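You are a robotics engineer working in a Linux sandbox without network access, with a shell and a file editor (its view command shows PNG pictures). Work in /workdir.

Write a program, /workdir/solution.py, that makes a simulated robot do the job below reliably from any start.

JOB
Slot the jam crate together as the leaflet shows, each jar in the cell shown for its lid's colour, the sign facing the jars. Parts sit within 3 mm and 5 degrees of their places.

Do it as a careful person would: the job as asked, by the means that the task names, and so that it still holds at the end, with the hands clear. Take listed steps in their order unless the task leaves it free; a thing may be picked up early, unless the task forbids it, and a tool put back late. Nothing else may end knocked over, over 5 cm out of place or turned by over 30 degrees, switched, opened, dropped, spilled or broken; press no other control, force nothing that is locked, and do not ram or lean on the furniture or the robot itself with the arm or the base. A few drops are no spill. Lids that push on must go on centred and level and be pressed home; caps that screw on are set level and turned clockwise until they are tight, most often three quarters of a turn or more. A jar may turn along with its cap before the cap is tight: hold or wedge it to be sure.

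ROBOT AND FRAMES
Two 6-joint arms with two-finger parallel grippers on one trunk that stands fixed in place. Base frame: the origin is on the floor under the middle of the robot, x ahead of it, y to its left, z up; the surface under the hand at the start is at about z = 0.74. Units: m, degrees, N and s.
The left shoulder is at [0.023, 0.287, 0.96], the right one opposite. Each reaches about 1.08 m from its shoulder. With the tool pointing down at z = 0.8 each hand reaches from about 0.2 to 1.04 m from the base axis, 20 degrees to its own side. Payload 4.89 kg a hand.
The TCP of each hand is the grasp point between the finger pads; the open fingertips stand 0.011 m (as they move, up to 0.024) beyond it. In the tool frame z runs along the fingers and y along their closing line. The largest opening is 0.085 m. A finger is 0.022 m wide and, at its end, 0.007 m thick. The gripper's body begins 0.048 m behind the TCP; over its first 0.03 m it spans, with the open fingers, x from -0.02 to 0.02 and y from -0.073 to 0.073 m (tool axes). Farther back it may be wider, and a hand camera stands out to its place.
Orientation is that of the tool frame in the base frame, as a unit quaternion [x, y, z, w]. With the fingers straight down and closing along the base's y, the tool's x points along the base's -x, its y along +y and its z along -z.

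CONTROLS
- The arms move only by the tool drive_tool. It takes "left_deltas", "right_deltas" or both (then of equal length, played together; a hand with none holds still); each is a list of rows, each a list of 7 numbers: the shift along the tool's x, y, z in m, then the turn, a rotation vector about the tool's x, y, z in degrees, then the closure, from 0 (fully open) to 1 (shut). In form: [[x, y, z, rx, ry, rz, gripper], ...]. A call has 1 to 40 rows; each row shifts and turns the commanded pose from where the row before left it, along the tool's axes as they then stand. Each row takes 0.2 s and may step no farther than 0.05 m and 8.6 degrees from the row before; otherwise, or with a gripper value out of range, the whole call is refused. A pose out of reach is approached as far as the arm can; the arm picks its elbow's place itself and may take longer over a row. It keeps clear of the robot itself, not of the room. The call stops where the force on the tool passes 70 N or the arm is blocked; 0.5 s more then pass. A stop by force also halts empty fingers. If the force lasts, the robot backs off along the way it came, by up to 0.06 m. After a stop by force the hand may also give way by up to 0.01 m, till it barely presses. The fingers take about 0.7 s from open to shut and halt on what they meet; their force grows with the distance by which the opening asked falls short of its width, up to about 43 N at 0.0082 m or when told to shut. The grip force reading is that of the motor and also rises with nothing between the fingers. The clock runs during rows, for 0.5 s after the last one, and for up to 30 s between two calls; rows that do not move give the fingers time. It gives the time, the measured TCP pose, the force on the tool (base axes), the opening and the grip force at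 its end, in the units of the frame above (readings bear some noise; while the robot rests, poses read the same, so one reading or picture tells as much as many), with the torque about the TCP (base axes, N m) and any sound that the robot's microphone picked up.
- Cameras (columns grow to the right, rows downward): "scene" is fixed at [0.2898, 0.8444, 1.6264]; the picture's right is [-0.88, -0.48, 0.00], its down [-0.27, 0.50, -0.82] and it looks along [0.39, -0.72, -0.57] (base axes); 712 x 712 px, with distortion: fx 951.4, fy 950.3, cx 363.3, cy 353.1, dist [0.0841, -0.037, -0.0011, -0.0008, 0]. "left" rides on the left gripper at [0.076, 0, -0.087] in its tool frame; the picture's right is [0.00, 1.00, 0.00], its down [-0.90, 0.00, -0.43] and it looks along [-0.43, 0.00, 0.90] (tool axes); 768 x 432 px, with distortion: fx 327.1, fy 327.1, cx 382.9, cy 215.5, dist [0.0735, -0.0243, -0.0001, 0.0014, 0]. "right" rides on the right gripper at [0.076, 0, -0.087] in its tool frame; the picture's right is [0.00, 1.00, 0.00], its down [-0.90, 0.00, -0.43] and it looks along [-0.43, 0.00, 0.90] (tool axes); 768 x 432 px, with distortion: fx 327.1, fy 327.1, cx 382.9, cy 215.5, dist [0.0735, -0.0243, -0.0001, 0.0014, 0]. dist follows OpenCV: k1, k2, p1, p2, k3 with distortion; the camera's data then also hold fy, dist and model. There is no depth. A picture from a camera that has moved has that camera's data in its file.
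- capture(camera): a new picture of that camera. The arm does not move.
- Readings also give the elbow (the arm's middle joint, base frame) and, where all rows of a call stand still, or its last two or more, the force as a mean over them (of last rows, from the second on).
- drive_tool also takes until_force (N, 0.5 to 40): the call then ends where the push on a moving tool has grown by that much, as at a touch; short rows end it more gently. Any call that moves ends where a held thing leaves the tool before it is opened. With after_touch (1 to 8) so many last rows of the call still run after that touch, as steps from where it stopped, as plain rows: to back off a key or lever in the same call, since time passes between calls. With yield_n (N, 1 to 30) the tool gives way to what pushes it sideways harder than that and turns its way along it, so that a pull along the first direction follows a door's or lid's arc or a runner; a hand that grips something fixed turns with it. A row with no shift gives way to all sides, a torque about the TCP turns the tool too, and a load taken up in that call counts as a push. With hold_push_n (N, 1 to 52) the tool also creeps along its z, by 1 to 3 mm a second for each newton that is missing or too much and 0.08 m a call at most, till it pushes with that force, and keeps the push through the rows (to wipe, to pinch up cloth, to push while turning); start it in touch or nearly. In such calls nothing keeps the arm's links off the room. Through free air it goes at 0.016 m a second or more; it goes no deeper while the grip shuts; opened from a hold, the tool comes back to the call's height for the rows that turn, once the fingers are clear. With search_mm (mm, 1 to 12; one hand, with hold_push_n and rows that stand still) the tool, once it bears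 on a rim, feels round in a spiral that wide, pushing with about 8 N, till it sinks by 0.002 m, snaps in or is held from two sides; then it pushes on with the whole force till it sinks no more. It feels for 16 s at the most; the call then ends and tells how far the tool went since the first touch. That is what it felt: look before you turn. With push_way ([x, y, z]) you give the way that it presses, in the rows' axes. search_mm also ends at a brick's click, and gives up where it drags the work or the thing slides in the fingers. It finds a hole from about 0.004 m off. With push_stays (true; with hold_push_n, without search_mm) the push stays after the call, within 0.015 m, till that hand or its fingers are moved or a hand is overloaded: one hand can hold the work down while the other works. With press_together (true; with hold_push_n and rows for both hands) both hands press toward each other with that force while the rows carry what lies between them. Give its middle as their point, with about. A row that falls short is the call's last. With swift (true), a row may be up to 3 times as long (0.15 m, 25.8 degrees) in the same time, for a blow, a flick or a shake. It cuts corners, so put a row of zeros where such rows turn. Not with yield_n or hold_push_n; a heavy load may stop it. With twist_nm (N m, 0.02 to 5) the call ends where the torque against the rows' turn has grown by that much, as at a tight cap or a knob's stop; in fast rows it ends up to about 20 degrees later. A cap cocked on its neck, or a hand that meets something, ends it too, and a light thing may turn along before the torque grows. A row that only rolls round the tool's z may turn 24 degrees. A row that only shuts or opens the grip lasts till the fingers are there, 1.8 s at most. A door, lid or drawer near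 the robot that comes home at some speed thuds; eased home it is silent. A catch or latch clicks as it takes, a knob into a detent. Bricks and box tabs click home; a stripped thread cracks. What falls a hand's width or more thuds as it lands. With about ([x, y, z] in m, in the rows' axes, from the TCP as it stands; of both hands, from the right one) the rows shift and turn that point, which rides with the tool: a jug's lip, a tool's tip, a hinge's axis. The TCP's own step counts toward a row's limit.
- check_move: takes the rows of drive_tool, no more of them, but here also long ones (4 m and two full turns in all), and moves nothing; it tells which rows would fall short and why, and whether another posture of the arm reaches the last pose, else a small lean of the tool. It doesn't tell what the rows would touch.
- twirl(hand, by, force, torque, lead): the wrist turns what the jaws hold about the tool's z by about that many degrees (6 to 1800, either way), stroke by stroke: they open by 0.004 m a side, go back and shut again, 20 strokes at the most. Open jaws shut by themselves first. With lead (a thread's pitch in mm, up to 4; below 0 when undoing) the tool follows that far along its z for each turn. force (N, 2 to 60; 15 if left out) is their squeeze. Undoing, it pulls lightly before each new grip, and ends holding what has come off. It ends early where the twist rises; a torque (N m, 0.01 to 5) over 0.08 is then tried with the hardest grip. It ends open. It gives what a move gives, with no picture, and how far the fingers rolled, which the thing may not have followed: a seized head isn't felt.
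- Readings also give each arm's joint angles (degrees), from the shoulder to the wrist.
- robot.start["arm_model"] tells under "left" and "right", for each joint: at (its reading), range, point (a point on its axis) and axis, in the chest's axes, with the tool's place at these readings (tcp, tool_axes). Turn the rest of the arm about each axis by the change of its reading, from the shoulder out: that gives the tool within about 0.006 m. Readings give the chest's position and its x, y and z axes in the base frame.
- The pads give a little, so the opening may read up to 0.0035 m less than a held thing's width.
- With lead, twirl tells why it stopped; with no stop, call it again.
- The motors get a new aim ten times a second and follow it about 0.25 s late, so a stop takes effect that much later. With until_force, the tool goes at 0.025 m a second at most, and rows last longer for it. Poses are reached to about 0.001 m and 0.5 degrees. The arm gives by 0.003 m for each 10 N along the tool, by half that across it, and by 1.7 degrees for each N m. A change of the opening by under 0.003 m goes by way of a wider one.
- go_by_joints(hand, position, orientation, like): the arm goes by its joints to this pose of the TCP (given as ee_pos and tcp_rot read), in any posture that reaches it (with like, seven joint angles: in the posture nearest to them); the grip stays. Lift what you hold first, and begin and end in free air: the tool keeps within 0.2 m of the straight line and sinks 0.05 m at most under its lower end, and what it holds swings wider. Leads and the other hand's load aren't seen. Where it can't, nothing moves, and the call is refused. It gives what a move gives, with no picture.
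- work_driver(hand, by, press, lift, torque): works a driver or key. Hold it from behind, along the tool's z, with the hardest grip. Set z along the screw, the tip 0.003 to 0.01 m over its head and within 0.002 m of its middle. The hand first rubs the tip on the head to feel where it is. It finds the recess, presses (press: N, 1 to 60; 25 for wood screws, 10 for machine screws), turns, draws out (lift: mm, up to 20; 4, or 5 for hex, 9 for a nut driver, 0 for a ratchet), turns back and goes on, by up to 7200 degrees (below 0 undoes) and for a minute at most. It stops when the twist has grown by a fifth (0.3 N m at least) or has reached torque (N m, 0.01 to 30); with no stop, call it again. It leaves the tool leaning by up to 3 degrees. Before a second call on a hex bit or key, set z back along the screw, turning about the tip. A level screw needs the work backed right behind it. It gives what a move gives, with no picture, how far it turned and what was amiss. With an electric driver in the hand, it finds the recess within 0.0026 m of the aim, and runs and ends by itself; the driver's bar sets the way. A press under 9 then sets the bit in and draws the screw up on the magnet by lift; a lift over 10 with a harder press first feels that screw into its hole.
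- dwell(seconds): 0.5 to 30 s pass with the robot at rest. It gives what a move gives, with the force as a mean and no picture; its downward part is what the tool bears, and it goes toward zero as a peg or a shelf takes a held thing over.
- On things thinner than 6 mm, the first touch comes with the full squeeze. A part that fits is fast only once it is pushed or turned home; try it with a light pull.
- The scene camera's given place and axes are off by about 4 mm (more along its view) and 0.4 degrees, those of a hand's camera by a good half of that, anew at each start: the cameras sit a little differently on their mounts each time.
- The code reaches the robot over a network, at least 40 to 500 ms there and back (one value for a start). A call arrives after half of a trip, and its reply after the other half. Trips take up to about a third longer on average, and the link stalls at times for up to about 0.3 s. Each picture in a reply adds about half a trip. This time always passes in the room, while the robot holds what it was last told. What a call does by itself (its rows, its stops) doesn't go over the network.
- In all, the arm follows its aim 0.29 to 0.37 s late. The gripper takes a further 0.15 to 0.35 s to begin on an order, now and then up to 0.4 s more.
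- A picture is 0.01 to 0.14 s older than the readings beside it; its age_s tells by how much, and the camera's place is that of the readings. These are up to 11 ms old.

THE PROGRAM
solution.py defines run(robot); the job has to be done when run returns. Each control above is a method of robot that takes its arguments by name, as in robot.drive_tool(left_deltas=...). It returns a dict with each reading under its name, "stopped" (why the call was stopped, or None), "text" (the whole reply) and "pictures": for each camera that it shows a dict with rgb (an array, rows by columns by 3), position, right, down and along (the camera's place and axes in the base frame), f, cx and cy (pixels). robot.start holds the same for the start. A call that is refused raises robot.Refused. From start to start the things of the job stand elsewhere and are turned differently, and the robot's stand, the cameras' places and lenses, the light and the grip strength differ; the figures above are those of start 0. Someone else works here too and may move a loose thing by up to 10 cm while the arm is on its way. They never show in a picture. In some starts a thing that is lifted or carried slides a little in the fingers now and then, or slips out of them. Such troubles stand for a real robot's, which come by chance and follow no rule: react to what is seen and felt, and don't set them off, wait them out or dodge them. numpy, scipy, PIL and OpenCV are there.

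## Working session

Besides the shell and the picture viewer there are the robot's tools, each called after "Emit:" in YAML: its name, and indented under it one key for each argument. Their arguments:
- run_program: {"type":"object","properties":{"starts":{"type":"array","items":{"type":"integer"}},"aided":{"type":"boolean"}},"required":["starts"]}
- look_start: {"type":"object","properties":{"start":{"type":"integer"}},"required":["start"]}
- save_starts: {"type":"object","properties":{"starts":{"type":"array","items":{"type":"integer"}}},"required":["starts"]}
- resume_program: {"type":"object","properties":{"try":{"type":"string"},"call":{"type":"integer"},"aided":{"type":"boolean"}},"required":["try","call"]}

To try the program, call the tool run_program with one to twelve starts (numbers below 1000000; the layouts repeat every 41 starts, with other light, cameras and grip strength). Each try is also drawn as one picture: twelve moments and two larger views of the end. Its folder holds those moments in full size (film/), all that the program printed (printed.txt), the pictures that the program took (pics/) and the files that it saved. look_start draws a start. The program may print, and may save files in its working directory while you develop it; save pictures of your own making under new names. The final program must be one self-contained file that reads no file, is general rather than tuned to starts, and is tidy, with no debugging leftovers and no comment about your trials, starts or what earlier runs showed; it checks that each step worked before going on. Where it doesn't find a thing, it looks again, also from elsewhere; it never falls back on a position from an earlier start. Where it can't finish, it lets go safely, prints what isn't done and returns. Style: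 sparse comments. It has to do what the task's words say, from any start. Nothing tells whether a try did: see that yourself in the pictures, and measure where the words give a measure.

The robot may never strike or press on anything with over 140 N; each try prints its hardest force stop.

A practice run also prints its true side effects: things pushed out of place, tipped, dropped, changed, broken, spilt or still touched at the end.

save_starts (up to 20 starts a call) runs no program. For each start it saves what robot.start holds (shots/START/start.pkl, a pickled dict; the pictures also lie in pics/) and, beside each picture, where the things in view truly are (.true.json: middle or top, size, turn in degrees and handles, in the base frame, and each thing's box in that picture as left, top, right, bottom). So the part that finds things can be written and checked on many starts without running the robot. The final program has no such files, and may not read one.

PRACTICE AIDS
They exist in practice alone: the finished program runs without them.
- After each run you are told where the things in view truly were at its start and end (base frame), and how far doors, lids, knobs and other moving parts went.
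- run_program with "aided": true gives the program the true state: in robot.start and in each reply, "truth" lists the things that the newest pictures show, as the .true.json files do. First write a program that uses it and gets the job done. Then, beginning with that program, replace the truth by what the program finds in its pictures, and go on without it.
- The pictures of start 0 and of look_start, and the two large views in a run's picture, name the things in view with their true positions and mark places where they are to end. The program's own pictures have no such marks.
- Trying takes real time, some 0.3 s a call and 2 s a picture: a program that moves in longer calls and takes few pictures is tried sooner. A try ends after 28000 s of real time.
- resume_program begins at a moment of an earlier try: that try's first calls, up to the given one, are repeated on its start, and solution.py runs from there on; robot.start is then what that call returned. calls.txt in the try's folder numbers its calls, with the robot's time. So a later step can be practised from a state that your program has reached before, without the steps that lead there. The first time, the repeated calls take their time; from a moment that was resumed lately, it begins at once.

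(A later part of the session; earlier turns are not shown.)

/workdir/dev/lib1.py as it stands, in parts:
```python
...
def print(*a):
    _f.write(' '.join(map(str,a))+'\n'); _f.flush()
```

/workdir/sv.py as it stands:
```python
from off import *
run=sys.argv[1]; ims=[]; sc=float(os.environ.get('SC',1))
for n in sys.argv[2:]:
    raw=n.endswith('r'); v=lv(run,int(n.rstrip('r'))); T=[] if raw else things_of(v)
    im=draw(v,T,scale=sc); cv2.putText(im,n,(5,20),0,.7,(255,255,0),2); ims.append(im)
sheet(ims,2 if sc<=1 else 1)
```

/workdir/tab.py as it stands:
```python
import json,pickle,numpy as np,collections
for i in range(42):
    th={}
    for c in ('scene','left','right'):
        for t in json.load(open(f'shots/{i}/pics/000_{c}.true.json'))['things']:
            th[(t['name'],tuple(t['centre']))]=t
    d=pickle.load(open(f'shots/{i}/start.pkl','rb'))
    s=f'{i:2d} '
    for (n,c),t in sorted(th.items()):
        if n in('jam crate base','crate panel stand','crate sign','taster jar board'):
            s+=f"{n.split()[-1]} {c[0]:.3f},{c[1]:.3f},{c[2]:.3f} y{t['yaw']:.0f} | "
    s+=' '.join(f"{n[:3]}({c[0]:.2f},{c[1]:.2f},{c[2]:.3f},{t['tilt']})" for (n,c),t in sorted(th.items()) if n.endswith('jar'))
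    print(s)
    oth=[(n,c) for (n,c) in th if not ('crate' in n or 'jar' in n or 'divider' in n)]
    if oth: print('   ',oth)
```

View /workdir/start0/pics/000_scene.png

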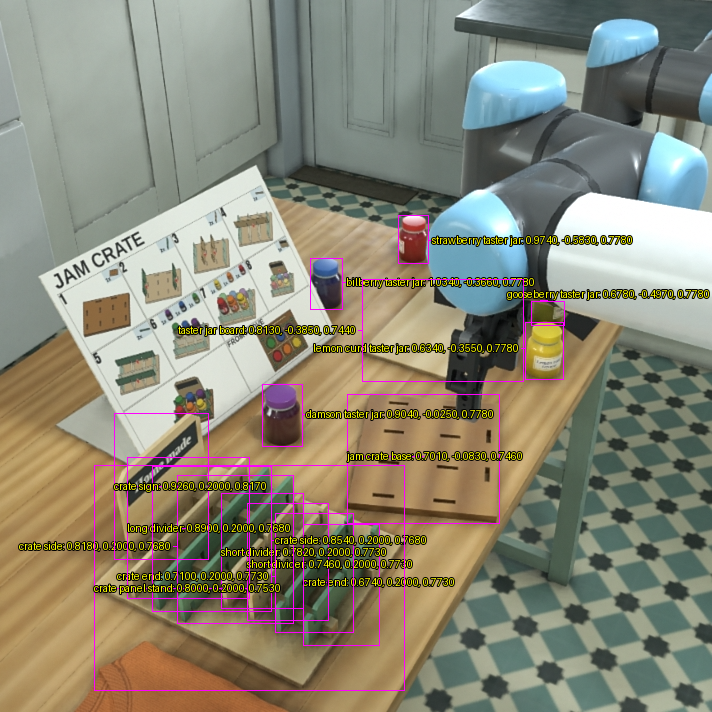

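```bash
cd /workdir; ls runs; ls runs/010* | head -30; grep -n "bring" runs/010*/log.txt; awk '/bring side/{f=1} f' runs/010*/log.txt | head -150 | cut -c1-190
```

```text
004_start7
005_start7
006_start0
006_start1
006_start2
006_start3
006_start4
006_start5
007_start7
008_start11
008_start14
008_start2
008_start3
008_start6
008_start7
008_start8
008_start9
009_start4
010_start4
calls.txt
film
film.png
log.txt
pics
printed.txt
solution.py
v0.pkl
v1.pkl
v10.pkl
v100.pkl
v101.pkl
v102.pkl
v103.pkl
v104.pkl
v105.pkl
v106.pkl
v107.pkl
v108.pkl
v109.pkl
v11.pkl
v110.pkl
v111.pkl
v112.pkl
v113.pkl
v114.pkl
v115.pkl
v116.pkl
v117.pkl
v118.pkl
8:  34  101.9 bring end base A(2, 4, 4) fn
36:  57  158.8 bring end base A(2, 4, 4) None
62:  79  207.0 bring short divider base A(2, 4, 4) None
88: 100  251.2 bring short divider base A(2, 4, 4) None
114: 122  297.0 bring sign rack A(1, 4, 4)
133: 140  341.0 bring long divider base A(2, 4, 4) None
157: 162  392.2 bring side base A(2, 4, 4) None
181: 183  438.5 bring side base A(2, 4, 4) None
398: 357  780.6 bring purple jar base A(24, 4, 4) None
412: 373  822.0 bring blue jar base A(24, 4, 4) None
426: 388  860.8 bring green jar base A(24, 4, 4) None
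440: 403  898.1 bring yellow jar base A(24, 4, 4) None
468: 433  970.2 bring orange jar base A(24, 4, 4) None
496: 463 1040.1 bring red jar base A(24, 4, 4) None
510: 478 1077.0 bring sign base A(1, 4, 4) None
 162  392.2 bring side base A(2, 4, 4) None
 162  392.2  step side base A(2, 4, 4) False None
 162  392.2   watch left hand <[692.3  -4.6 792. ] [  -0.    -0.  -100.9]>
 162  392.2   pick left hand side <[ 0.  0. -4.] [  0. 180.   0.]> 6.00
 165  400.1       sight rack [v61] q0.70 [0.4 0.2 0. ] [ 0.  0. -0.] @ [800.8 249.7 748. ] tilt 0.0
 165  400.1       confirm side [v61] q0.90 [-0.5  0.   0.6] [0. 0. 0.] @ [818.8 250.  788.6] tilt 0.0
 167  405.8       drive left 9 {'until_force': 6} [818.9 249.6 784.8] F [0.1, 0.5, -0.3] w 0.0197 
 168  405.8       confirm side [v62] q0.89 [ 0.  -0.1 -1.2] [0. 0. 0.] @ [818.8 250.  787.4] tilt 0.0
 170  410.5   place left hand base <[  0. -66.  40.] [0. 0. 0.]>
 172  415.6       sight base [v63] q0.75 [0.3 0.  0. ] [ 0.  0. -0.] @ [757.1 -17.4 752. ] tilt 0.0
 173  415.6       side_view base [v64] q0.59 [-1.1  0.3  1.3] [0.  0.  0.1] @ [757.6 -16.4 753.3] tilt 0.0
 173  415.6       check_hold side [v63,v64] q0.70 [-0.   0.4 -0.6] [ 0.  -0.2  0.2] @ [693.2  -5.  864.1] tilt 0.1
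 173  415.6       check_hold side [v63,v64] q0.70 [ 0.2  0.3 -0.4] [-0.   0.   0.3] @ [693.1  -4.8 863.9] tilt 0.1
 174  420.4       drive left 6 {'until_force': 5} [691.6  -5.4 834.4] F [-0.2, -0.2, 0.0] w 0.0064 
 175  420.4       sight base [v65] q0.73 [ 0.2 -0.1  0. ] [0. 0. 0.] @ [756.9 -17.5 752. ] tilt 0.0
 176  420.4       side_view base [v66] q0.59 [-1.4  0.3  1.3] [0.  0.  0.1] @ [757.5 -16.3 753.3] tilt 0.0
 176  420.4       check_hold side [v65,v66] q0.73 [-0.2  0.1  0.1] [-0.   0.2 -0. ] @ [692.1  -5.3 837.5] tilt 0.1
 176  420.4       check_hold side [v65,v66] q0.73 [-0.2  0.1  0.1] [ 0.   0.2 -0. ] @ [692.1  -5.4 837.5] tilt 0.1
 178  431.7       drive left 32 {'until_force': 5} [691.7  -5.3 788.9] F [0.0, 0.0, 1.0] w 0.0064 stopped in row 32 (left hand): the force on the tool changed by as muc
 179  434.2       drive left 8 {'until_force': 12} [691.9  -5.3 788.9] F [-1.3, 0.0, 0.3] w 0.0064 stopped in row 7 (left hand): the force on the tool changed by as much
 179  434.2   release left hand base <[692.1  -5.  792. ] [   0.     0.  -100.9]>
 182  438.5       sight base [v67] q0.76 [-0.2  0.1  0. ] [ 0.   0.  -0.1] @ [757.  -17.3 752. ] tilt 0.0
 183  438.5       side_view base [v68] q0.61 [-1.   0.2  1.3] [0.  0.  0.2] @ [757.4 -16.4 753.3] tilt 0.0
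 183  438.5       confirm side [v67,v68] q0.80 [ 0.  -0.  -0.2] [-0.8  0.1 -0.1] @ [692.2  -4.7 791.8] tilt 0.8
 183  438.5 bring side base A(2, 4, 4) None
 183  438.5  step side base A(2, 4, 4) False None
 183  438.5   watch left hand <[821.8 -29.9 792. ] [  -0.   -0. -101.]>
 184  443.2   pick left hand side <[  0.   0. -11.] [  0. 180.   0.]> 6.00
 187  449.1       sight rack [v69] q0.71 [-0.2 -0.2  0. ] [0. 0. 0.] @ [800.6 249.9 748. ] tilt 0.0
 187  449.1       confirm side [v69] q0.85 [-16.5   0.1  -0.4] [ 0.  0. -0.] @ [854.7 266.1 787.6] tilt 0.0
 189  454.8       drive left 9 {'until_force': 6} [853.7 265.8 775.5] F [0.3, 0.1, 1.2] w 0.0201 
 190  454.8       confirm side [v70] q0.77 [-0.  -0.3  0.3] [ 0.  0. -0.] @ [854.5 266.1 788. ] tilt 0.0
 192  459.3   place left hand base <[ 0. 66. 40.] [0. 0. 0.]>
 194  464.7       sight base [v71] q0.75 [-0.5 -0.2  0. ] [0.  0.  0.1] @ [756.9 -16.8 752. ] tilt 0.0
 195  464.7       side_view base [v72] q0.54 [-1.   0.4  1.4] [0.  0.  0.1] @ [757.5 -15.8 753.4] tilt 0.0
 195  464.7       check_hold side [v71,v72] q0.54 [ 1.5  0.3 -0.4] [-0.   0.3  0.3] @ [822.  -27.7 864.8] tilt 0.0
 195  464.7       check_hold side [v71,v72] q0.53 [ 1.6  0.3 -0.4] [-0.   0.2  0.3] @ [822.  -27.6 864.8] tilt 0.0
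 196  469.5       drive left 6 {'until_force': 5} [821.4 -30.7 825. ] F [-0.1, 0.1, 0.9] w 0.0063 
 197  469.5       sight base [v73] q0.75 [-0.1  0.2  0. ] [0.  0.  0.1] @ [757.1 -16.7 752. ] tilt 0.0
 198  469.5       side_view base [v74] q0.56 [-1.   0.2  1.3] [ 0.  0. -0.] @ [757.5 -15.8 753.3] tilt 0.0
 198  469.5       check_hold side [v73,v74] q0.56 [ 0.7  0.1 -0. ] [-0.   0.2  0. ] @ [822.3 -28.5 837.9] tilt 0.2
 198  469.5       check_hold side [v73,v74] q0.57 [-11.2   0.1   0.1] [0.  0.2 0. ] @ [820.1 -40.2 837.8] tilt 0.2
 200  478.2       drive left 32 {'until_force': 5} [820.7 -31.5 799.3] F [0.4, -0.1, 0.4] w 0.0063 stopped in row 20 (left hand): the force on the tool changed by as muc
 201  478.2       sight base [v75] q0.73 [0.1 0.2 0. ] [0. 0. 0.] @ [757.3 -16.9 752. ] tilt 0.0
 202  478.2       side_view base [v76] q0.54 [-0.8  0.2  1.6] [0.  0.  0.1] @ [757.6 -16.1 753.6] tilt 0.0
 202  478.2       check_hold side [v75,v76] q0.64 [1.8 0.3 1. ] [ 0. -1.  0.] @ [822.2 -27.3 811.2] tilt 0.7
 202  478.2       check_hold side [v75,v76] q0.64 [1.8 0.3 1. ] [-0. -1.  0.] @ [822.2 -27.4 811.2] tilt 0.7
 204  483.9       drive left 1 {'until_force': 5} [820.8 -33.  825.6] F [0.4, -0.2, 0.5] w 0.0063 
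 205  483.9       sight base [v77] q0.77 [ 0.2 -0.2  0. ] [ 0.  0. -0.] @ [757.1 -17.  752. ] tilt 0.0
 206  483.9       side_view base [v78] q0.55 [-1.4 -0.   1.2] [0.  0.  0.1] @ [757.3 -15.6 753.2] tilt 0.0
 206  483.9       check_hold side [v77,v78] q0.57 [-2.6 -0.2 -1. ] [ 0.   0.9 -0. ] @ [821.7 -31.6 838.6] tilt 0.6
 206  483.9       check_hold side [v77,v78] q0.57 [-2.6 -0.2 -1. ] [ 0.   0.9 -0. ] @ [821.7 -31.6 838.6] tilt 0.6
 208  492.5       drive left 32 {'until_force': 5} [821.1 -31.  799.1] F [0.5, 0.0, 0.2] w 0.0063 stopped in row 20 (left hand): the force on the tool changed by as muc
 209  492.5       sight base [v79] q0.72 [-0.1 -0.   0. ] [0. 0. 0.] @ [757.1 -16.9 752. ] tilt 0.0
 210  492.5       side_view base [v80] q0.55 [-1.   0.4  1.5] [0.  0.  0.1] @ [757.6 -16.  753.5] tilt 0.0
 210  492.5       check_hold side [v79,v80] q0.65 [ 1.6 -0.2  0.8] [-0.  -0.9 -0.1] @ [822.  -27.7 811.2] tilt 0.6
 210  492.5       check_hold side [v79,v80] q0.65 [ 1.6 -0.2  0.8] [-0.  -0.9 -0.1] @ [822.  -27.7 811.2] tilt 0.6
 212  498.5       drive left 2 {'until_force': 5} [820.2 -35.8 825.3] F [-0.6, -0.1, -0.1] w 0.0063 
 213  498.5       sight base [v81] q0.78 [-0.1 -0.   0. ] [0. 0. 0.] @ [757.  -16.9 752. ] tilt 0.0
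 214  498.5       side_view base [v82] q0.55 [-1.2  0.1  1.3] [0. 0. 0.] @ [757.4 -15.7 753.3] tilt 0.0
 214  498.5       check_hold side [v81,v82] q0.56 [-1.4  0.2 -0.9] [-0.   0.8  0.1] @ [821.1 -34.1 838.4] tilt 0.5
 214  498.5       check_hold side [v81,v82] q0.56 [-1.5  0.2 -0.9] [-0.   0.9  0.1] @ [821.1 -34.2 838.4] tilt 0.6
 216  507.2       drive left 32 {'until_force': 5} [820.5 -34.5 799.3] F [-0.1, -0.4, 0.8] w 0.0063 stopped in row 20 (left hand): the force on the tool changed by as muc
 217  507.2       sight base [v83] q0.70 [ 0.2 -0.3  0. ] [ 0.  0. -0.] @ [756.7 -17.  752. ] tilt 0.0
 218  507.2       side_view base [v84] q0.55 [-1.2  0.6  1.5] [0.  0.  0.2] @ [757.5 -15.9 753.5] tilt 0.0
 218  507.2       check_hold side [v83,v84] q0.62 [-0.4 -0.3  1. ] [ 0.  -1.   0.1] @ [820.9 -32.9 811.4] tilt 0.6
 218  507.2       check_hold side [v83,v84] q0.65 [ 6.1 -0.2  1. ] [ 0.  -1.   0.1] @ [822.2 -26.6 811.4] tilt 0.6
 220  512.9       drive left 2 {'until_force': 5} [821.6 -27.4 825.4] F [0.3, 0.2, 0.0] w 0.0063 
 221  512.9       sight base [v85] q0.75 [0.  0.2 0. ] [ 0.  0. -0.] @ [756.9 -17.1 752. ] tilt 0.0
 222  512.9       side_view base [v86] q0.56 [-1.5  0.2  1.3] [0.  0.  0.1] @ [757.4 -15.7 753.3] tilt 0.0
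 222  512.9       check_hold side [v85,v86] q0.58 [-0.1 -0.  -0.8] [ 0.   1.1 -0.1] @ [822.1 -26.2 838.4] tilt 0.7
 222  512.9       check_hold side [v85,v86] q0.58 [-0.1 -0.  -0.8] [ 0.   1.1 -0.1] @ [822.1 -26.2 838.4] tilt 0.7
 224  521.7       drive left 32 {'until_force': 5} [821.9 -27.5 799.5] F [0.3, 0.1, 0.3] w 0.0063 stopped in row 20 (left hand): the force on the tool changed by as muc
 225  521.7       sight base [v87] q0.75 [-0.1  0.1  0. ] [0. 0. 0.] @ [757. -17. 752.] tilt 0.0
 226  521.7       side_view base [v88] q0.55 [-1.   0.5  1.6] [0.  0.  0.1] @ [757.7 -16.1 753.6] tilt 0.0
 226  521.7       check_hold side [v87,v88] q0.65 [0.7 0.1 1.2] [ 0.  -1.   0.1] @ [822.6 -25.4 811.2] tilt 0.5
 226  521.7       check_hold side [v87,v88] q0.64 [9.8 0.2 1.5] [ 0.  -1.   0.1] @ [824.3 -16.4 811. ] tilt 0.5
 228  527.9       drive left 3 {'until_force': 5} [819.8 -38.8 826.7] F [0.0, 0.8, 0.3] w 0.0063 
 229  527.9       sight base [v89] q0.77 [ 0.1 -0.   0. ] [ 0.  0. -0.] @ [757.  -17.1 752. ] tilt 0.0
 230  527.9       side_view base [v90] q0.56 [-1.2  0.3  1.4] [0.  0.  0.1] @ [757.5 -15.9 753.4] tilt 0.0
 230  527.9       check_hold side [v89,v90] q0.55 [-0.5  0.  -1.1] [-0.   0.8 -0.1] @ [820.4 -37.4 839.5] tilt 0.3
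 230  527.9       check_hold side [v89,v90] q0.55 [-0.5  0.  -1.1] [-0.   0.8 -0.1] @ [820.4 -37.4 839.6] tilt 0.3
 232  536.8       drive left 32 {'until_force': 5} [820.3 -37.9 799.3] F [0.1, -0.7, 0.4] w 0.0063 stopped in row 20 (left hand): the force on the tool changed by as muc
 233  536.8       sight base [v91] q0.75 [-0.4  0.1  0. ] [0. 0. 0.] @ [757.1 -16.7 752. ] tilt 0.0
 234  536.8       side_view base [v92] q0.55 [-0.8  0.3  1.4] [0.  0.  0.1] @ [757.6 -15.9 753.4] tilt 0.0
 234  536.8       check_hold side [v91,v92] q0.62 [0.4 0.  0.8] [ 0.  -0.7  0.1] @ [821.  -35.9 811.3] tilt 0.5
 234  536.8       check_hold side [v91,v92] q0.62 [0.4 0.  0.8] [ 0.  -0.8  0.1] @ [821.  -35.9 811.3] tilt 0.5
 236  542.9       drive left 3 {'until_force': 5} [822.6 -23.9 825.9] F [-0.1, 0.1, -0.8] w 0.0063 
 237  542.9       sight base [v93] q0.76 [ 0.2 -0.1  0. ] [0. 0. 0.] @ [757.  -16.9 752. ] tilt 0.0
 238  542.9       side_view base [v94] q0.56 [-1.2  0.2  1.3] [0.  0.  0.1] @ [757.5 -15.8 753.3] tilt 0.0
 238  542.9       check_hold side [v93,v94] q0.57 [-0.4 -0.1 -0.7] [ 0.   0.7 -0.1] @ [823.2 -22.4 838.7] tilt 0.2
 238  542.9       check_hold side [v93,v94] q0.57 [-0.3 -0.1 -0.7] [-0.   0.6 -0.1] @ [823.2 -22.3 838.7] tilt 0.2
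 240  551.6       drive left 32 {'until_force': 5} [822.7 -24.  799.3] F [0.2, 0.3, 1.2] w 0.0063 stopped in row 20 (left hand): the force on the tool changed by as muc
 241  551.6       sight base [v95] q0.75 [0.  0.2 0. ] [ 0.  0. -0.] @ [757.1 -16.9 752. ] tilt 0.0
 242  551.6       side_view base [v96] q0.56 [-1.   0.4  1.6] [0.  0.  0.1] @ [757.7 -16.  753.6] tilt 0.0
 242  551.6       check_hold side [v95,v96] q0.63 [0.6 0.1 0.7] [ 0.  -0.7  0.1] @ [823.5 -21.8 811.4] tilt 0.5
 242  551.6       check_hold side [v95,v96] q0.62 [13.7  0.2  0.8] [ 0.  -0.8  0.1] @ [826.   -9.  811.2] tilt 0.5
 243  555.9    SETBACK the side does not go in
 243  555.9  step side base A(2, 4, 4) True None
 243  555.9   place left hand rack <[  0. -18.  40.] [0. 0. 0.]>
 245  561.0       sight rack [v97] q0.62 [ 0.5 -0.6  0. ] [0. 0. 0.] @ [800.  249.4 748. ] tilt 0.0
 245  561.0       check_hold side [v97] q0.74 [-0.   0.   0.3] [-0.  -0.6 -0.1] @ [783.2 250.9 836. ] tilt 1.0
 245  561.0       check_hold side [v97] q0.73 [-0.1  0.   0.3] [-0.  -0.6 -0.1] @ [783.2 250.8 836. ] tilt 1.0
 246  564.5       drive left 6 {'until_force': 5} [782.6 247.9 798.9] F [0.4, 0.6, -0.4] w 0.0063 
 247  564.5       sight rack [v98] q0.61 [0.1 0.2 0. ] [ 0.   0.  -0.1] @ [800.2 249.4 748. ] tilt 0.0
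 247  564.5       check_hold side [v98] q0.70 [ 0.  -0.3 -0. ] [ 0.  -0.8  0.1] @ [782.7 250.3 810.7] tilt 1.1
 247  564.5       check_hold side [v98] q0.71 [ 0.1 -0.3 -0.1] [-0.  -0.8  0.1] @ [782.7 250.4 810.8] tilt 1.2
 249  572.1       drive left 18 {'until_force': 5} [782.3 248.2 776.1] F [0.4, 0.5, 2.4] w 0.0063 stopped in row 18 (left hand): the force on the tool changed by as muc
 249  572.1   release left hand rack <[782.2 249.5 788. ] [  0.    0.  -90.4]>
 252  576.4       sight rack [v99] q0.65 [-0.2  0.   0. ] [ 0.   0.  -0.1] @ [800.2 249.5 748. ] tilt 0.0
 252  576.4       confirm side [v99] q0.89 [-1.3  0.1 -1. ] [-0.9 -0.2 -0.2] @ [782.4 250.9 787. ] tilt 0.9
 252  576.4  step side base A(2, 4, 4) False None
 252  576.4   watch left hand <[822.  -29.3 792. ] [  -0.    -0.  -100.8]>
 252  576.4   pick left hand side <[  0.   0. -11.] [  0. 180.   0.]> 6.00
 255  581.9       sight rack [v100] q0.71 [-0.1  0.2  0. ] [0.  0.  0.1] @ [800.4 249.6 748. ] tilt 0.0
 255  581.9       confirm side [v100] q0.85 [-17.1   0.1   0.2] [ 0.   0.  -0.1] @ [782.8 268.1 787.2] tilt 0.9
 257  587.6       drive left 9 {'until_force': 6} [782.1 267.9 775.6] F [-0.3, 0.4, 0.2] w 0.0199 
 258  587.6       confirm side [v101] q0.74 [-1.8 -0.1  0.6] [ 0. -0. -0.] @ [782.7 269.9 787.8] tilt 0.9
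 260  592.5   place left hand base <[ 0. 66. 40.] [0. 0. 0.]>
 262  597.8       sight base [v102] q0.79 [-0.  0.  0.] [0. 0. 0.] @ [757.2 -16.9 752. ] tilt 0.0
 263  597.8       side_view base [v103] q0.52 [-1.   0.2  1.5] [0.  0.  0.1] @ [757.6 -16.  753.5] tilt 0.0
 263  597.8       check_hold side [v102,v103] q0.49 [-1.3  0.7 -0.7] [-0.   0.3  0.3] @ [823.1 -31.7 860.6] tilt 0.8
 263  597.8       check_hold side [v102,v103] q0.50 [ 4.7  0.7 -0.6] [0.  0.3 0.3] @ [824.2 -25.8 860.7] tilt 0.8
 264  602.3       drive left 5 {'until_force': 5} [821.8 -30.  824.4] F [0.7, 0.1, 1.0] w 0.0062 
 265  602.3       sight base [v104] q0.75 [0.  0.2 0. ] [0. 0. 0.] @ [757.3 -17.  752. ] tilt 0.0
 266  602.3       side_view base [v105] q0.55 [-1.3 -0.2  1.2] [0.  0.  0.1] @ [757.4 -15.6 753.2] tilt 0.0
 266  602.3       check_hold side [v104,v105] q0.53 [ 0.  -0.1  0.2] [0.  0.2 0. ] @ [822.6 -29.4 837.3] tilt 0.4
 266  602.3       check_hold side [v104,v105] q0.54 [ 6.2 -0.   0.2] [0.  0.3 0. ] @ [823.8 -23.2 837.3] tilt 0.4
 268  611.1       drive left 32 {'until_force': 5} [821.8 -30.2 799.3] F [1.1, 0.5, 0.7] w 0.0062 stopped in row 20 (left hand): the force on the tool changed by as muc
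 269  611.1       sight base [v106] q0.75 [ 0.1 -0.3  0. ] [ 0.  0. -0.] @ [757.1 -17.  752. ] tilt 0.0
 270  611.1       side_view base [v107] q0.54 [-1.2  0.3  1.4] [0.  0.  0.1] @ [757.6 -15.8 753.4] tilt 0.0
 270  611.1       check_hold side [v106,v107] q0.62 [ 1.2 -0.2  0.7] [ 0.  -0.8  0.1] @ [822.6 -28.1 811.5] tilt 0.7
 270  611.1       check_hold side [v106,v107] q0.62 [ 1.2 -0.2  0.7] [ 0.  -0.8  0.1] @ [822.6 -28.1 811.5] tilt 0.7
 272  617.0       drive left 1 {'until_force': 5} [820.9 -31.  825.3] F [0.9, 0.4, 0.0] w 0.0062 
 273  617.0       sight base [v108] q0.77 [ 0.1 -0.   0. ] [ 0.  0. -0.] @ [757. -17. 752.] tilt 0.0
 274  617.0       side_view base [v109] q0.55 [-1.4  0.2  1.3] [0.  0.  0.1] @ [757.5 -15.7 753.3] tilt 0.0
 274  617.0       check_hold side [v108,v109] q0.54 [-0.5 -0.1 -0.8] [ 0.   0.8 -0.1] @ [821.4 -29.7 838.3] tilt 0.7
 274  617.0       check_hold side [v108,v109] q0.54 [ 4.6 -0.1 -0.7] [ 0.   0.7 -0.1] @ [822.4 -24.7 838.3] tilt 0.7
 276  625.7       drive left 32 {'until_force': 5} [820.9 -30.9 799.4] F [0.9, 0.5, 1.1] w 0.0062 stopped in row 20 (left hand): the force on the tool changed by as muc
 277  625.7       sight base [v110] q0.76 [-0.1 -0.   0. ] [0. 0. 0.] @ [757.  -16.9 752. ] tilt 0.0
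 278  625.7       side_view base [v111] q0.53 [-1.2  0.3  1.4] [0.  0.  0.1] @ [757.5 -15.8 753.4] tilt 0.0
 278  625.7       check_hold side [v110,v111] q0.62 [1.8 0.1 1.2] [-0.  -0.8  0.1] @ [821.9 -27.5 811.2] tilt 0.6
 278  625.7       check_hold side [v110,v111] q0.62 [1.8 0.1 1.2] [-0.  -0.8  0.1] @ [821.9 -27.5 811.2] tilt 0.6
 280  631.5       drive left 2 {'until_force': 5} [820.2 -35.6 825.9] F [0.4, -0.1, -1.3] w 0.0062 
 281  631.5       sight base [v112] q0.78 [-0.3 -0.1  0. ] [ 0.  0. -0.] @ [756.9 -16.6 752. ] tilt 0.0
 282  631.5       side_view base [v113] q0.54 [-1.2  0.   1. ] [0.  0.  0.1] @ [757.2 -15.4 753. ] tilt 0.0
 282  631.5       check_hold side [v112,v113] q0.53 [-0.4 -0.2 -1.3] [ 0.   0.8 -0.1] @ [820.9 -32.8 839.1] tilt 0.8
 282  631.5       check_hold side [v112,v113] q0.54 [ 3.5 -0.2 -1.3] [-0.   0.8 -0.1] @ [821.6 -29.1 839.1] tilt 0.8
 284  640.2       drive left 32 {'until_force': 5} [821.1 -35.5 799.2] F [0.2, 1.2, 0.9] w 0.0062 stopped in row 20 (left hand): the force on the tool changed by as muc
 285  640.2       sight base [v114] q0.72 [0.3 0.4 0. ] [0. 0. 0.] @ [757.2 -17.  752. ] tilt 0.0
```

```bash
cd /workdir; python sv.py 010 61 69 70 71 72 74r
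```

```text
(no output)
```

View /workdir/view/a.png

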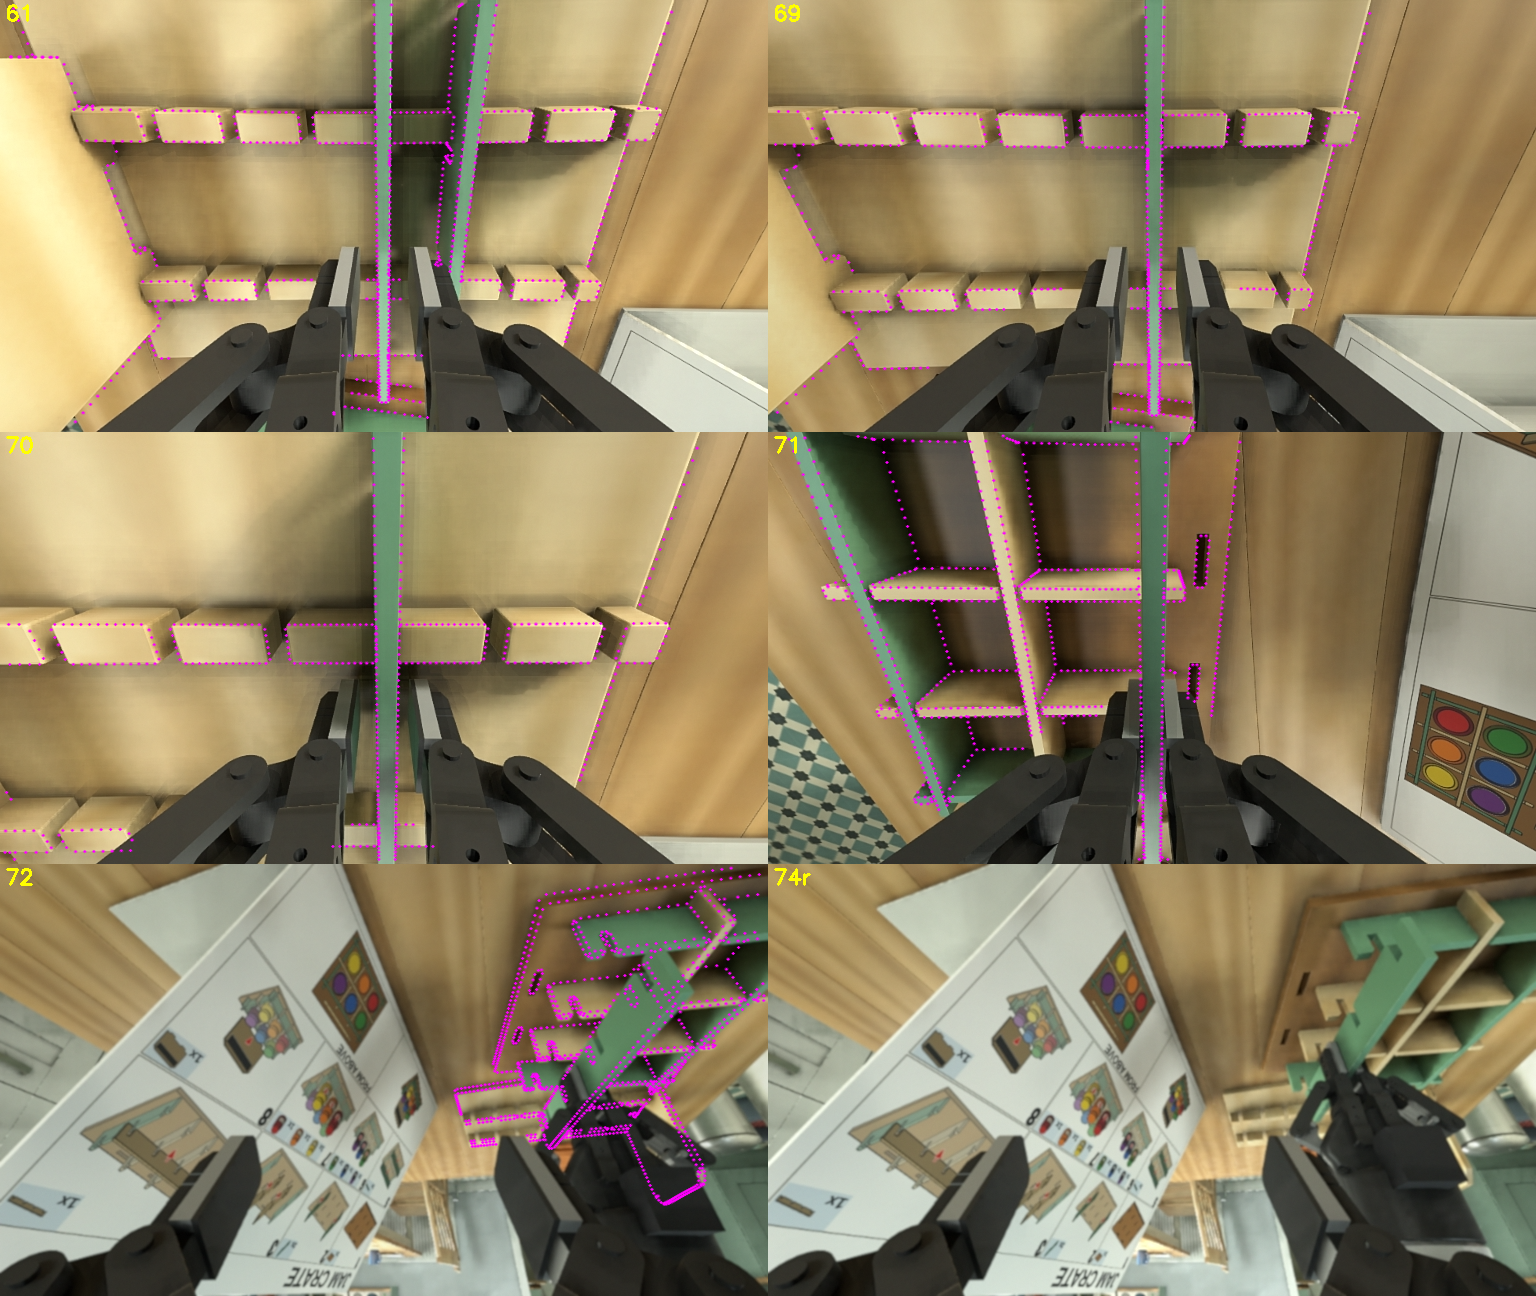

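```bash
cd /workdir; python tab.py | cut -c1-200 | head -45; python -c "import cv2;print(cv2.__version__, hasattr(cv2,'createLineSegmentDetector'))"; ls runs/008_start8 runs/008_start9 | head -60; cat runs/008_start3/printed.txt | cut -c1-200 | tail -20
```

```text
 0 stand 0.800,0.200,0.753 y-90 | sign 0.926,0.200,0.817 y-90 | base 0.701,-0.083,0.746 y111 | board 0.813,-0.385,0.744 y-90 | bil(1.03,-0.37,0.778,0) dam(0.90,-0.03,0.778,0) goo(0.68,-0.50,0.778,0) l
 1 stand 0.801,0.392,0.753 y-87 | sign 0.927,0.399,0.817 y-87 | base 0.849,0.079,0.746 y-91 | apr(0.73,-0.13,0.786,0) bil(0.65,0.02,0.778,0) dam(0.87,-0.39,0.778,0) goo(0.87,-0.18,0.786,0) lem(0.98,-0
 2 stand 0.800,0.400,0.753 y-90 | sign 0.926,0.400,0.817 y-90 | base 0.823,0.126,0.746 y-92 | apr(0.66,-0.34,0.778,0) bil(0.78,-0.10,0.786,0) dam(0.65,-0.03,0.778,0) goo(0.84,-0.41,0.778,0) lem(0.89,-
 3 sign 0.976,0.350,0.817 y-90 | base 0.747,0.018,0.746 y-4 | board 0.855,-0.240,0.744 y-90 | apr(0.97,0.07,0.778,0) bil(0.81,-0.45,0.778,0) dam(1.09,-0.29,0.778,0) goo(0.86,-0.21,0.786,0) lem(0.72,-0
 4 stand 0.800,0.250,0.753 y-90 | sign 0.926,0.250,0.817 y-90 | base 0.846,-0.020,0.746 y-101 | apr(0.81,-0.44,0.786,0) bil(0.69,-0.44,0.782,11) dam(0.68,-0.21,0.778,0) goo(0.66,-0.30,0.778,0) lem(0.9
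 5 stand 0.800,0.300,0.753 y-90 | sign 0.926,0.300,0.817 y-90 | base 0.825,0.013,0.746 y74 | apr(0.63,-0.15,0.778,0) bil(0.69,-0.49,0.778,0) dam(0.90,-0.36,0.786,0) goo(0.65,-0.28,0.778,0) lem(0.79,-0
 6 sign 0.926,0.250,0.817 y-90 | base 0.785,-0.045,0.746 y-108 | board 0.805,-0.340,0.744 y-90 | apr(0.64,-0.25,0.778,0) bil(0.77,-0.39,0.786,0) dam(1.04,-0.39,0.778,0) goo(0.86,-0.49,0.783,13) lem(0.
 7 stand 0.800,0.350,0.753 y-90 | sign 0.926,0.350,0.817 y-90 | base 0.815,0.052,0.746 y-93 | board 0.805,-0.240,0.744 y-90 | apr(0.72,-0.13,0.786,0) bil(0.83,-0.15,0.786,0) dam(0.63,-0.19,0.778,0) le
 8 stand 0.850,0.300,0.753 y-90 | sign 0.976,0.300,0.817 y-90 | base 0.883,0.015,0.746 y-89 | apr(0.71,-0.09,0.778,0) bil(0.79,-0.35,0.786,0) dam(0.81,-0.17,0.786,0) goo(0.96,-0.51,0.778,0) lem(0.96,-
 9 sign 0.976,0.300,0.817 y-90 | base 0.740,0.002,0.746 y-84 | apr(0.71,-0.20,0.778,0) bil(0.82,-0.25,0.786,0) dam(1.08,-0.37,0.778,0) goo(0.69,-0.39,0.778,0) lem(0.94,-0.44,0.782,13) str(0.81,-0.36,0
10 sign 0.916,0.276,0.817 y-99 | base 0.847,0.002,0.746 y-90 | board 0.805,-0.290,0.744 y-90 | apr(0.92,-0.49,0.778,0) bil(0.65,-0.06,0.778,0) dam(0.92,-0.20,0.782,10) goo(0.66,-0.29,0.778,0) lem(0.78
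11 sign 0.926,0.250,0.817 y-90 | base 0.849,-0.020,0.746 y-99 | board 0.805,-0.340,0.744 y-90 | apr(0.72,-0.22,0.786,0) bil(0.94,-0.25,0.778,0) dam(0.63,-0.23,0.778,0) goo(0.66,-0.44,0.778,0) lem(0.79
12 sign 0.926,0.200,0.817 y-90 | base 0.744,-0.078,0.746 y-151 | board 0.805,-0.390,0.744 y-90 | apr(0.69,-0.39,0.782,10) bil(0.82,-0.60,0.778,0) dam(0.94,-0.32,0.778,0) goo(0.79,-0.45,0.786,0) lem(0.
13 sign 0.977,0.230,0.817 y-90 | base 0.896,-0.064,0.746 y-83 | board 0.859,-0.394,0.744 y-89 | apr(0.67,-0.10,0.778,0) bil(0.68,-0.48,0.778,0) dam(0.94,-0.30,0.786,0) goo(0.93,-0.40,0.786,0) lem(1.01
14 stand 0.850,0.400,0.753 y-90 | sign 0.976,0.400,0.817 y-90 | base 0.888,0.149,0.746 y175 | apr(0.70,0.08,0.778,0) bil(0.88,-0.20,0.786,0) dam(1.11,-0.30,0.778,0) goo(0.79,-0.35,0.782,11) lem(0.78,-
15 stand 0.800,0.250,0.753 y-90 | sign 0.926,0.250,0.817 y-90 | base 0.813,-0.007,0.746 y-89 | apr(0.74,-0.55,0.778,0) bil(0.62,-0.34,0.778,0) dam(0.63,-0.15,0.778,0) goo(0.65,-0.24,0.778,0) lem(0.90,
16 stand 0.800,0.400,0.753 y-90 | sign 0.926,0.400,0.817 y-90 | base 0.818,0.129,0.746 y-98 | apr(0.64,-0.01,0.778,0) bil(0.64,-0.11,0.778,0) dam(0.73,-0.08,0.786,0) goo(0.72,-0.29,0.786,0) lem(1.01,-
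17 sign 0.926,0.250,0.817 y-90 | base 0.825,-0.051,0.746 y-99 | board 0.805,-0.340,0.744 y-90 | apr(0.76,-0.32,0.786,0) bil(0.64,-0.16,0.778,0) dam(0.67,-0.36,0.778,0) goo(1.00,-0.34,0.778,0) lem(0.89
18 stand 0.799,0.192,0.753 y-93 | sign 0.925,0.185,0.817 y-93 | base 0.834,-0.078,0.746 y-91 | apr(0.97,-0.35,0.778,0) bil(0.86,-0.42,0.786,0) dam(0.64,-0.20,0.778,0) goo(0.69,-0.47,0.778,0) lem(0.78,
19 stand 0.800,0.350,0.753 y-90 | sign 0.926,0.350,0.817 y-90 | base 0.717,0.060,0.746 y6 | apr(0.90,0.06,0.778,0) bil(0.64,-0.30,0.778,0) dam(0.81,-0.43,0.778,0) goo(0.85,-0.24,0.786,0) lem(0.73,-0.1
20 stand 0.800,0.305,0.753 y-89 | sign 0.926,0.306,0.817 y-89 | base 0.819,0.010,0.746 y-88 | apr(0.76,-0.50,0.778,0) bil(0.89,-0.38,0.786,0) dam(0.96,-0.48,0.778,0) goo(0.64,-0.12,0.778,0) lem(0.78,-
21 sign 0.976,0.250,0.817 y-90 | base 0.741,-0.013,0.746 y-98 | board 0.855,-0.340,0.744 y-90 | apr(0.89,-0.21,0.786,0) bil(0.71,-0.30,0.778,0) dam(0.72,-0.43,0.778,0) goo(0.84,-0.35,0.786,0) lem(0.89
22 sign 0.926,0.300,0.817 y-90 | base 0.751,0.013,0.746 y-32 | board 0.805,-0.290,0.744 y-90 | apr(1.03,-0.29,0.778,0) bil(0.77,-0.43,0.783,16) dam(0.68,-0.45,0.778,0) goo(0.64,-0.28,0.778,0) lem(0.74
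23 sign 0.926,0.400,0.817 y-90 | base 0.816,0.110,0.746 y-90 | board 0.805,-0.190,0.744 y-90 | apr(0.63,0.06,0.778,0) bil(0.65,-0.20,0.778,0) dam(0.66,-0.07,0.778,0) goo(0.73,-0.33,0.783,17) lem(0.86,
24 stand 0.793,0.289,0.753 y-95 | sign 0.918,0.279,0.817 y-95 | base 0.753,0.006,0.746 y4 | apr(0.82,-0.17,0.786,0) bil(0.91,-0.20,0.783,16) dam(1.09,-0.37,0.778,0) goo(0.84,-0.49,0.778,0) lem(0.66,-0
25 stand 0.800,0.300,0.753 y-90 | sign 0.926,0.300,0.817 y-90 | base 0.813,-0.010,0.746 y0 | apr(0.66,-0.17,0.778,0) bil(0.78,-0.29,0.786,0) dam(0.77,-0.20,0.786,0) goo(0.82,-0.38,0.786,0) lem(0.65,-0
26 stand 0.850,0.350,0.753 y-90 | sign 0.976,0.350,0.817 y-90 | base 0.878,0.072,0.746 y81 | apr(0.82,-0.21,0.786,0) bil(0.69,-0.25,0.778,0) dam(1.05,-0.37,0.778,0) goo(0.90,-0.31,0.786,0) lem(0.68,-0
27 sign 0.926,0.300,0.817 y-90 | base 0.822,0.034,0.746 y96 | board 0.814,-0.299,0.744 y-91 | apr(0.66,-0.02,0.778,0) bil(0.75,-0.24,0.786,0) dam(0.87,-0.15,0.783,14) goo(0.67,-0.34,0.778,0) lem(0.88,
28 sign 0.927,0.304,0.817 y-88 | base 0.826,-0.001,0.746 y-80 | board 0.805,-0.290,0.744 y-90 | apr(0.94,-0.48,0.778,0) bil(0.98,-0.33,0.778,0) dam(0.65,-0.15,0.778,0) goo(0.66,-0.36,0.778,0) lem(0.79
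29 sign 0.925,0.365,0.817 y-93 | base 0.683,0.075,0.746 y84 | board 0.798,-0.236,0.744 y-93 | apr(0.87,0.15,0.778,0) bil(0.73,-0.38,0.783,14) dam(0.94,0.05,0.778,0) goo(0.97,-0.43,0.778,0) lem(0.63,-0
30 sign 0.926,0.400,0.817 y-90 | base 0.846,0.095,0.746 y-84 | board 0.805,-0.190,0.744 y-90 | apr(0.65,0.09,0.778,0) bil(0.64,-0.05,0.778,0) dam(0.76,-0.10,0.786,0) goo(0.79,-0.39,0.778,0) lem(0.67,-
31 stand 0.800,0.300,0.753 y-90 | sign 0.926,0.300,0.817 y-90 | base 0.828,-0.009,0.746 y-79 | apr(1.01,-0.26,0.778,0) bil(0.62,-0.02,0.778,0) dam(0.66,-0.34,0.778,0) goo(0.85,-0.35,0.786,0) lem(0.85,
32 stand 0.800,0.350,0.753 y-90 | sign 0.926,0.350,0.817 y-90 | base 0.824,0.072,0.746 y-93 | apr(0.88,-0.43,0.778,0) bil(0.72,-0.25,0.786,0) dam(0.64,-0.07,0.778,0) goo(0.70,-0.34,0.783,13) lem(0.83,
33 stand 0.800,0.400,0.753 y-90 | sign 0.926,0.400,0.817 y-90 | base 0.832,0.093,0.746 y-89 | apr(0.61,0.11,0.778,0) bil(0.77,-0.09,0.786,0) dam(0.94,-0.24,0.778,0) goo(0.66,-0.04,0.778,0) lem(0.75,-0
34 sign 0.926,0.400,0.817 y-90 | base 0.738,0.108,0.746 y48 | board 0.805,-0.190,0.744 y-90 | apr(0.76,-0.16,0.786,0) bil(0.66,-0.11,0.778,0) dam(1.06,-0.18,0.778,0) goo(0.95,-0.40,0.778,0) lem(0.66,-
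35 sign 0.977,0.392,0.817 y-88 | base 0.829,0.123,0.746 y-10 | board 0.858,-0.175,0.744 y-91 | apr(0.79,-0.13,0.786,0) bil(0.81,-0.25,0.786,0) dam(0.94,-0.06,0.786,0) goo(0.70,-0.25,0.778,0) lem(0.96,
36 stand 0.850,0.300,0.753 y-90 | sign 0.976,0.300,0.817 y-90 | base 0.785,0.012,0.746 y3 | apr(0.69,-0.38,0.778,0) bil(0.90,-0.27,0.786,0) dam(0.68,-0.24,0.778,0) goo(0.70,-0.16,0.778,0) lem(0.99,-0.
37 stand 0.800,0.200,0.753 y-90 | sign 0.926,0.200,0.817 y-90 | base 0.808,-0.095,0.746 y-95 | apr(0.66,-0.40,0.778,0) bil(0.77,-0.43,0.786,0) dam(0.64,-0.12,0.778,0) goo(1.09,-0.48,0.778,0) lem(0.92,
38 stand 0.800,0.300,0.753 y-90 | sign 0.926,0.300,0.817 y-90 | base 0.765,0.062,0.746 y179 | apr(0.61,-0.09,0.778,0) bil(0.84,-0.27,0.786,0) dam(0.70,-0.20,0.783,14) goo(0.94,-0.26,0.778,0) lem(1.03,
39 sign 0.976,0.200,0.817 y-90 | base 0.881,-0.094,0.746 y-84 | board 0.889,-0.396,0.744 y-85 | apr(0.68,-0.26,0.778,0) bil(0.72,-0.18,0.778,0) dam(0.84,-0.29,0.786,0) goo(0.68,-0.41,0.778,0) lem(0.99
40 stand 0.850,0.350,0.753 y-90 | sign 0.976,0.350,0.817 y-90 | base 0.772,0.068,0.746 y100 | apr(0.69,-0.31,0.778,0) bil(0.71,-0.12,0.778,0) dam(0.94,0.10,0.778,0) goo(0.82,-0.13,0.786,0) lem(1.06,-0
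41 sign 0.926,0.200,0.817 y-90 | base 0.701,-0.083,0.746 y111 | board 0.813,-0.385,0.744 y-90 | apr(0.79,-0.50,0.786,0) bil(1.03,-0.37,0.778,0) dam(0.90,-0.03,0.778,0) goo(0.68,-0.50,0.778,0) lem(0.63
4.12.0 True
runs/008_start8:
D0a.pkl
D0b.pkl
D1a.pkl
D1b.pkl
J1a.pkl
J1h.pkl
J2a.pkl
J2h.pkl
J3a.pkl
J3h.pkl
L0.pkl
L1.pkl
P0.pkl
R0.pkl
R1.pkl
R2.pkl
calls.txt
film
film.png
log.txt
pics
printed.txt
solution.py

runs/008_start9:
D0a.pkl
D0b.pkl
D1a.pkl
D1b.pkl
J1a.pkl
J1h.pkl
J2a.pkl
J2h.pkl
J3a.pkl
J3h.pkl
L0.pkl
L1.pkl
P0.pkl
R0.pkl
R1.pkl
R2.pkl
calls.txt
film
film.png
log.txt
pics
printed.txt
solution.py
```

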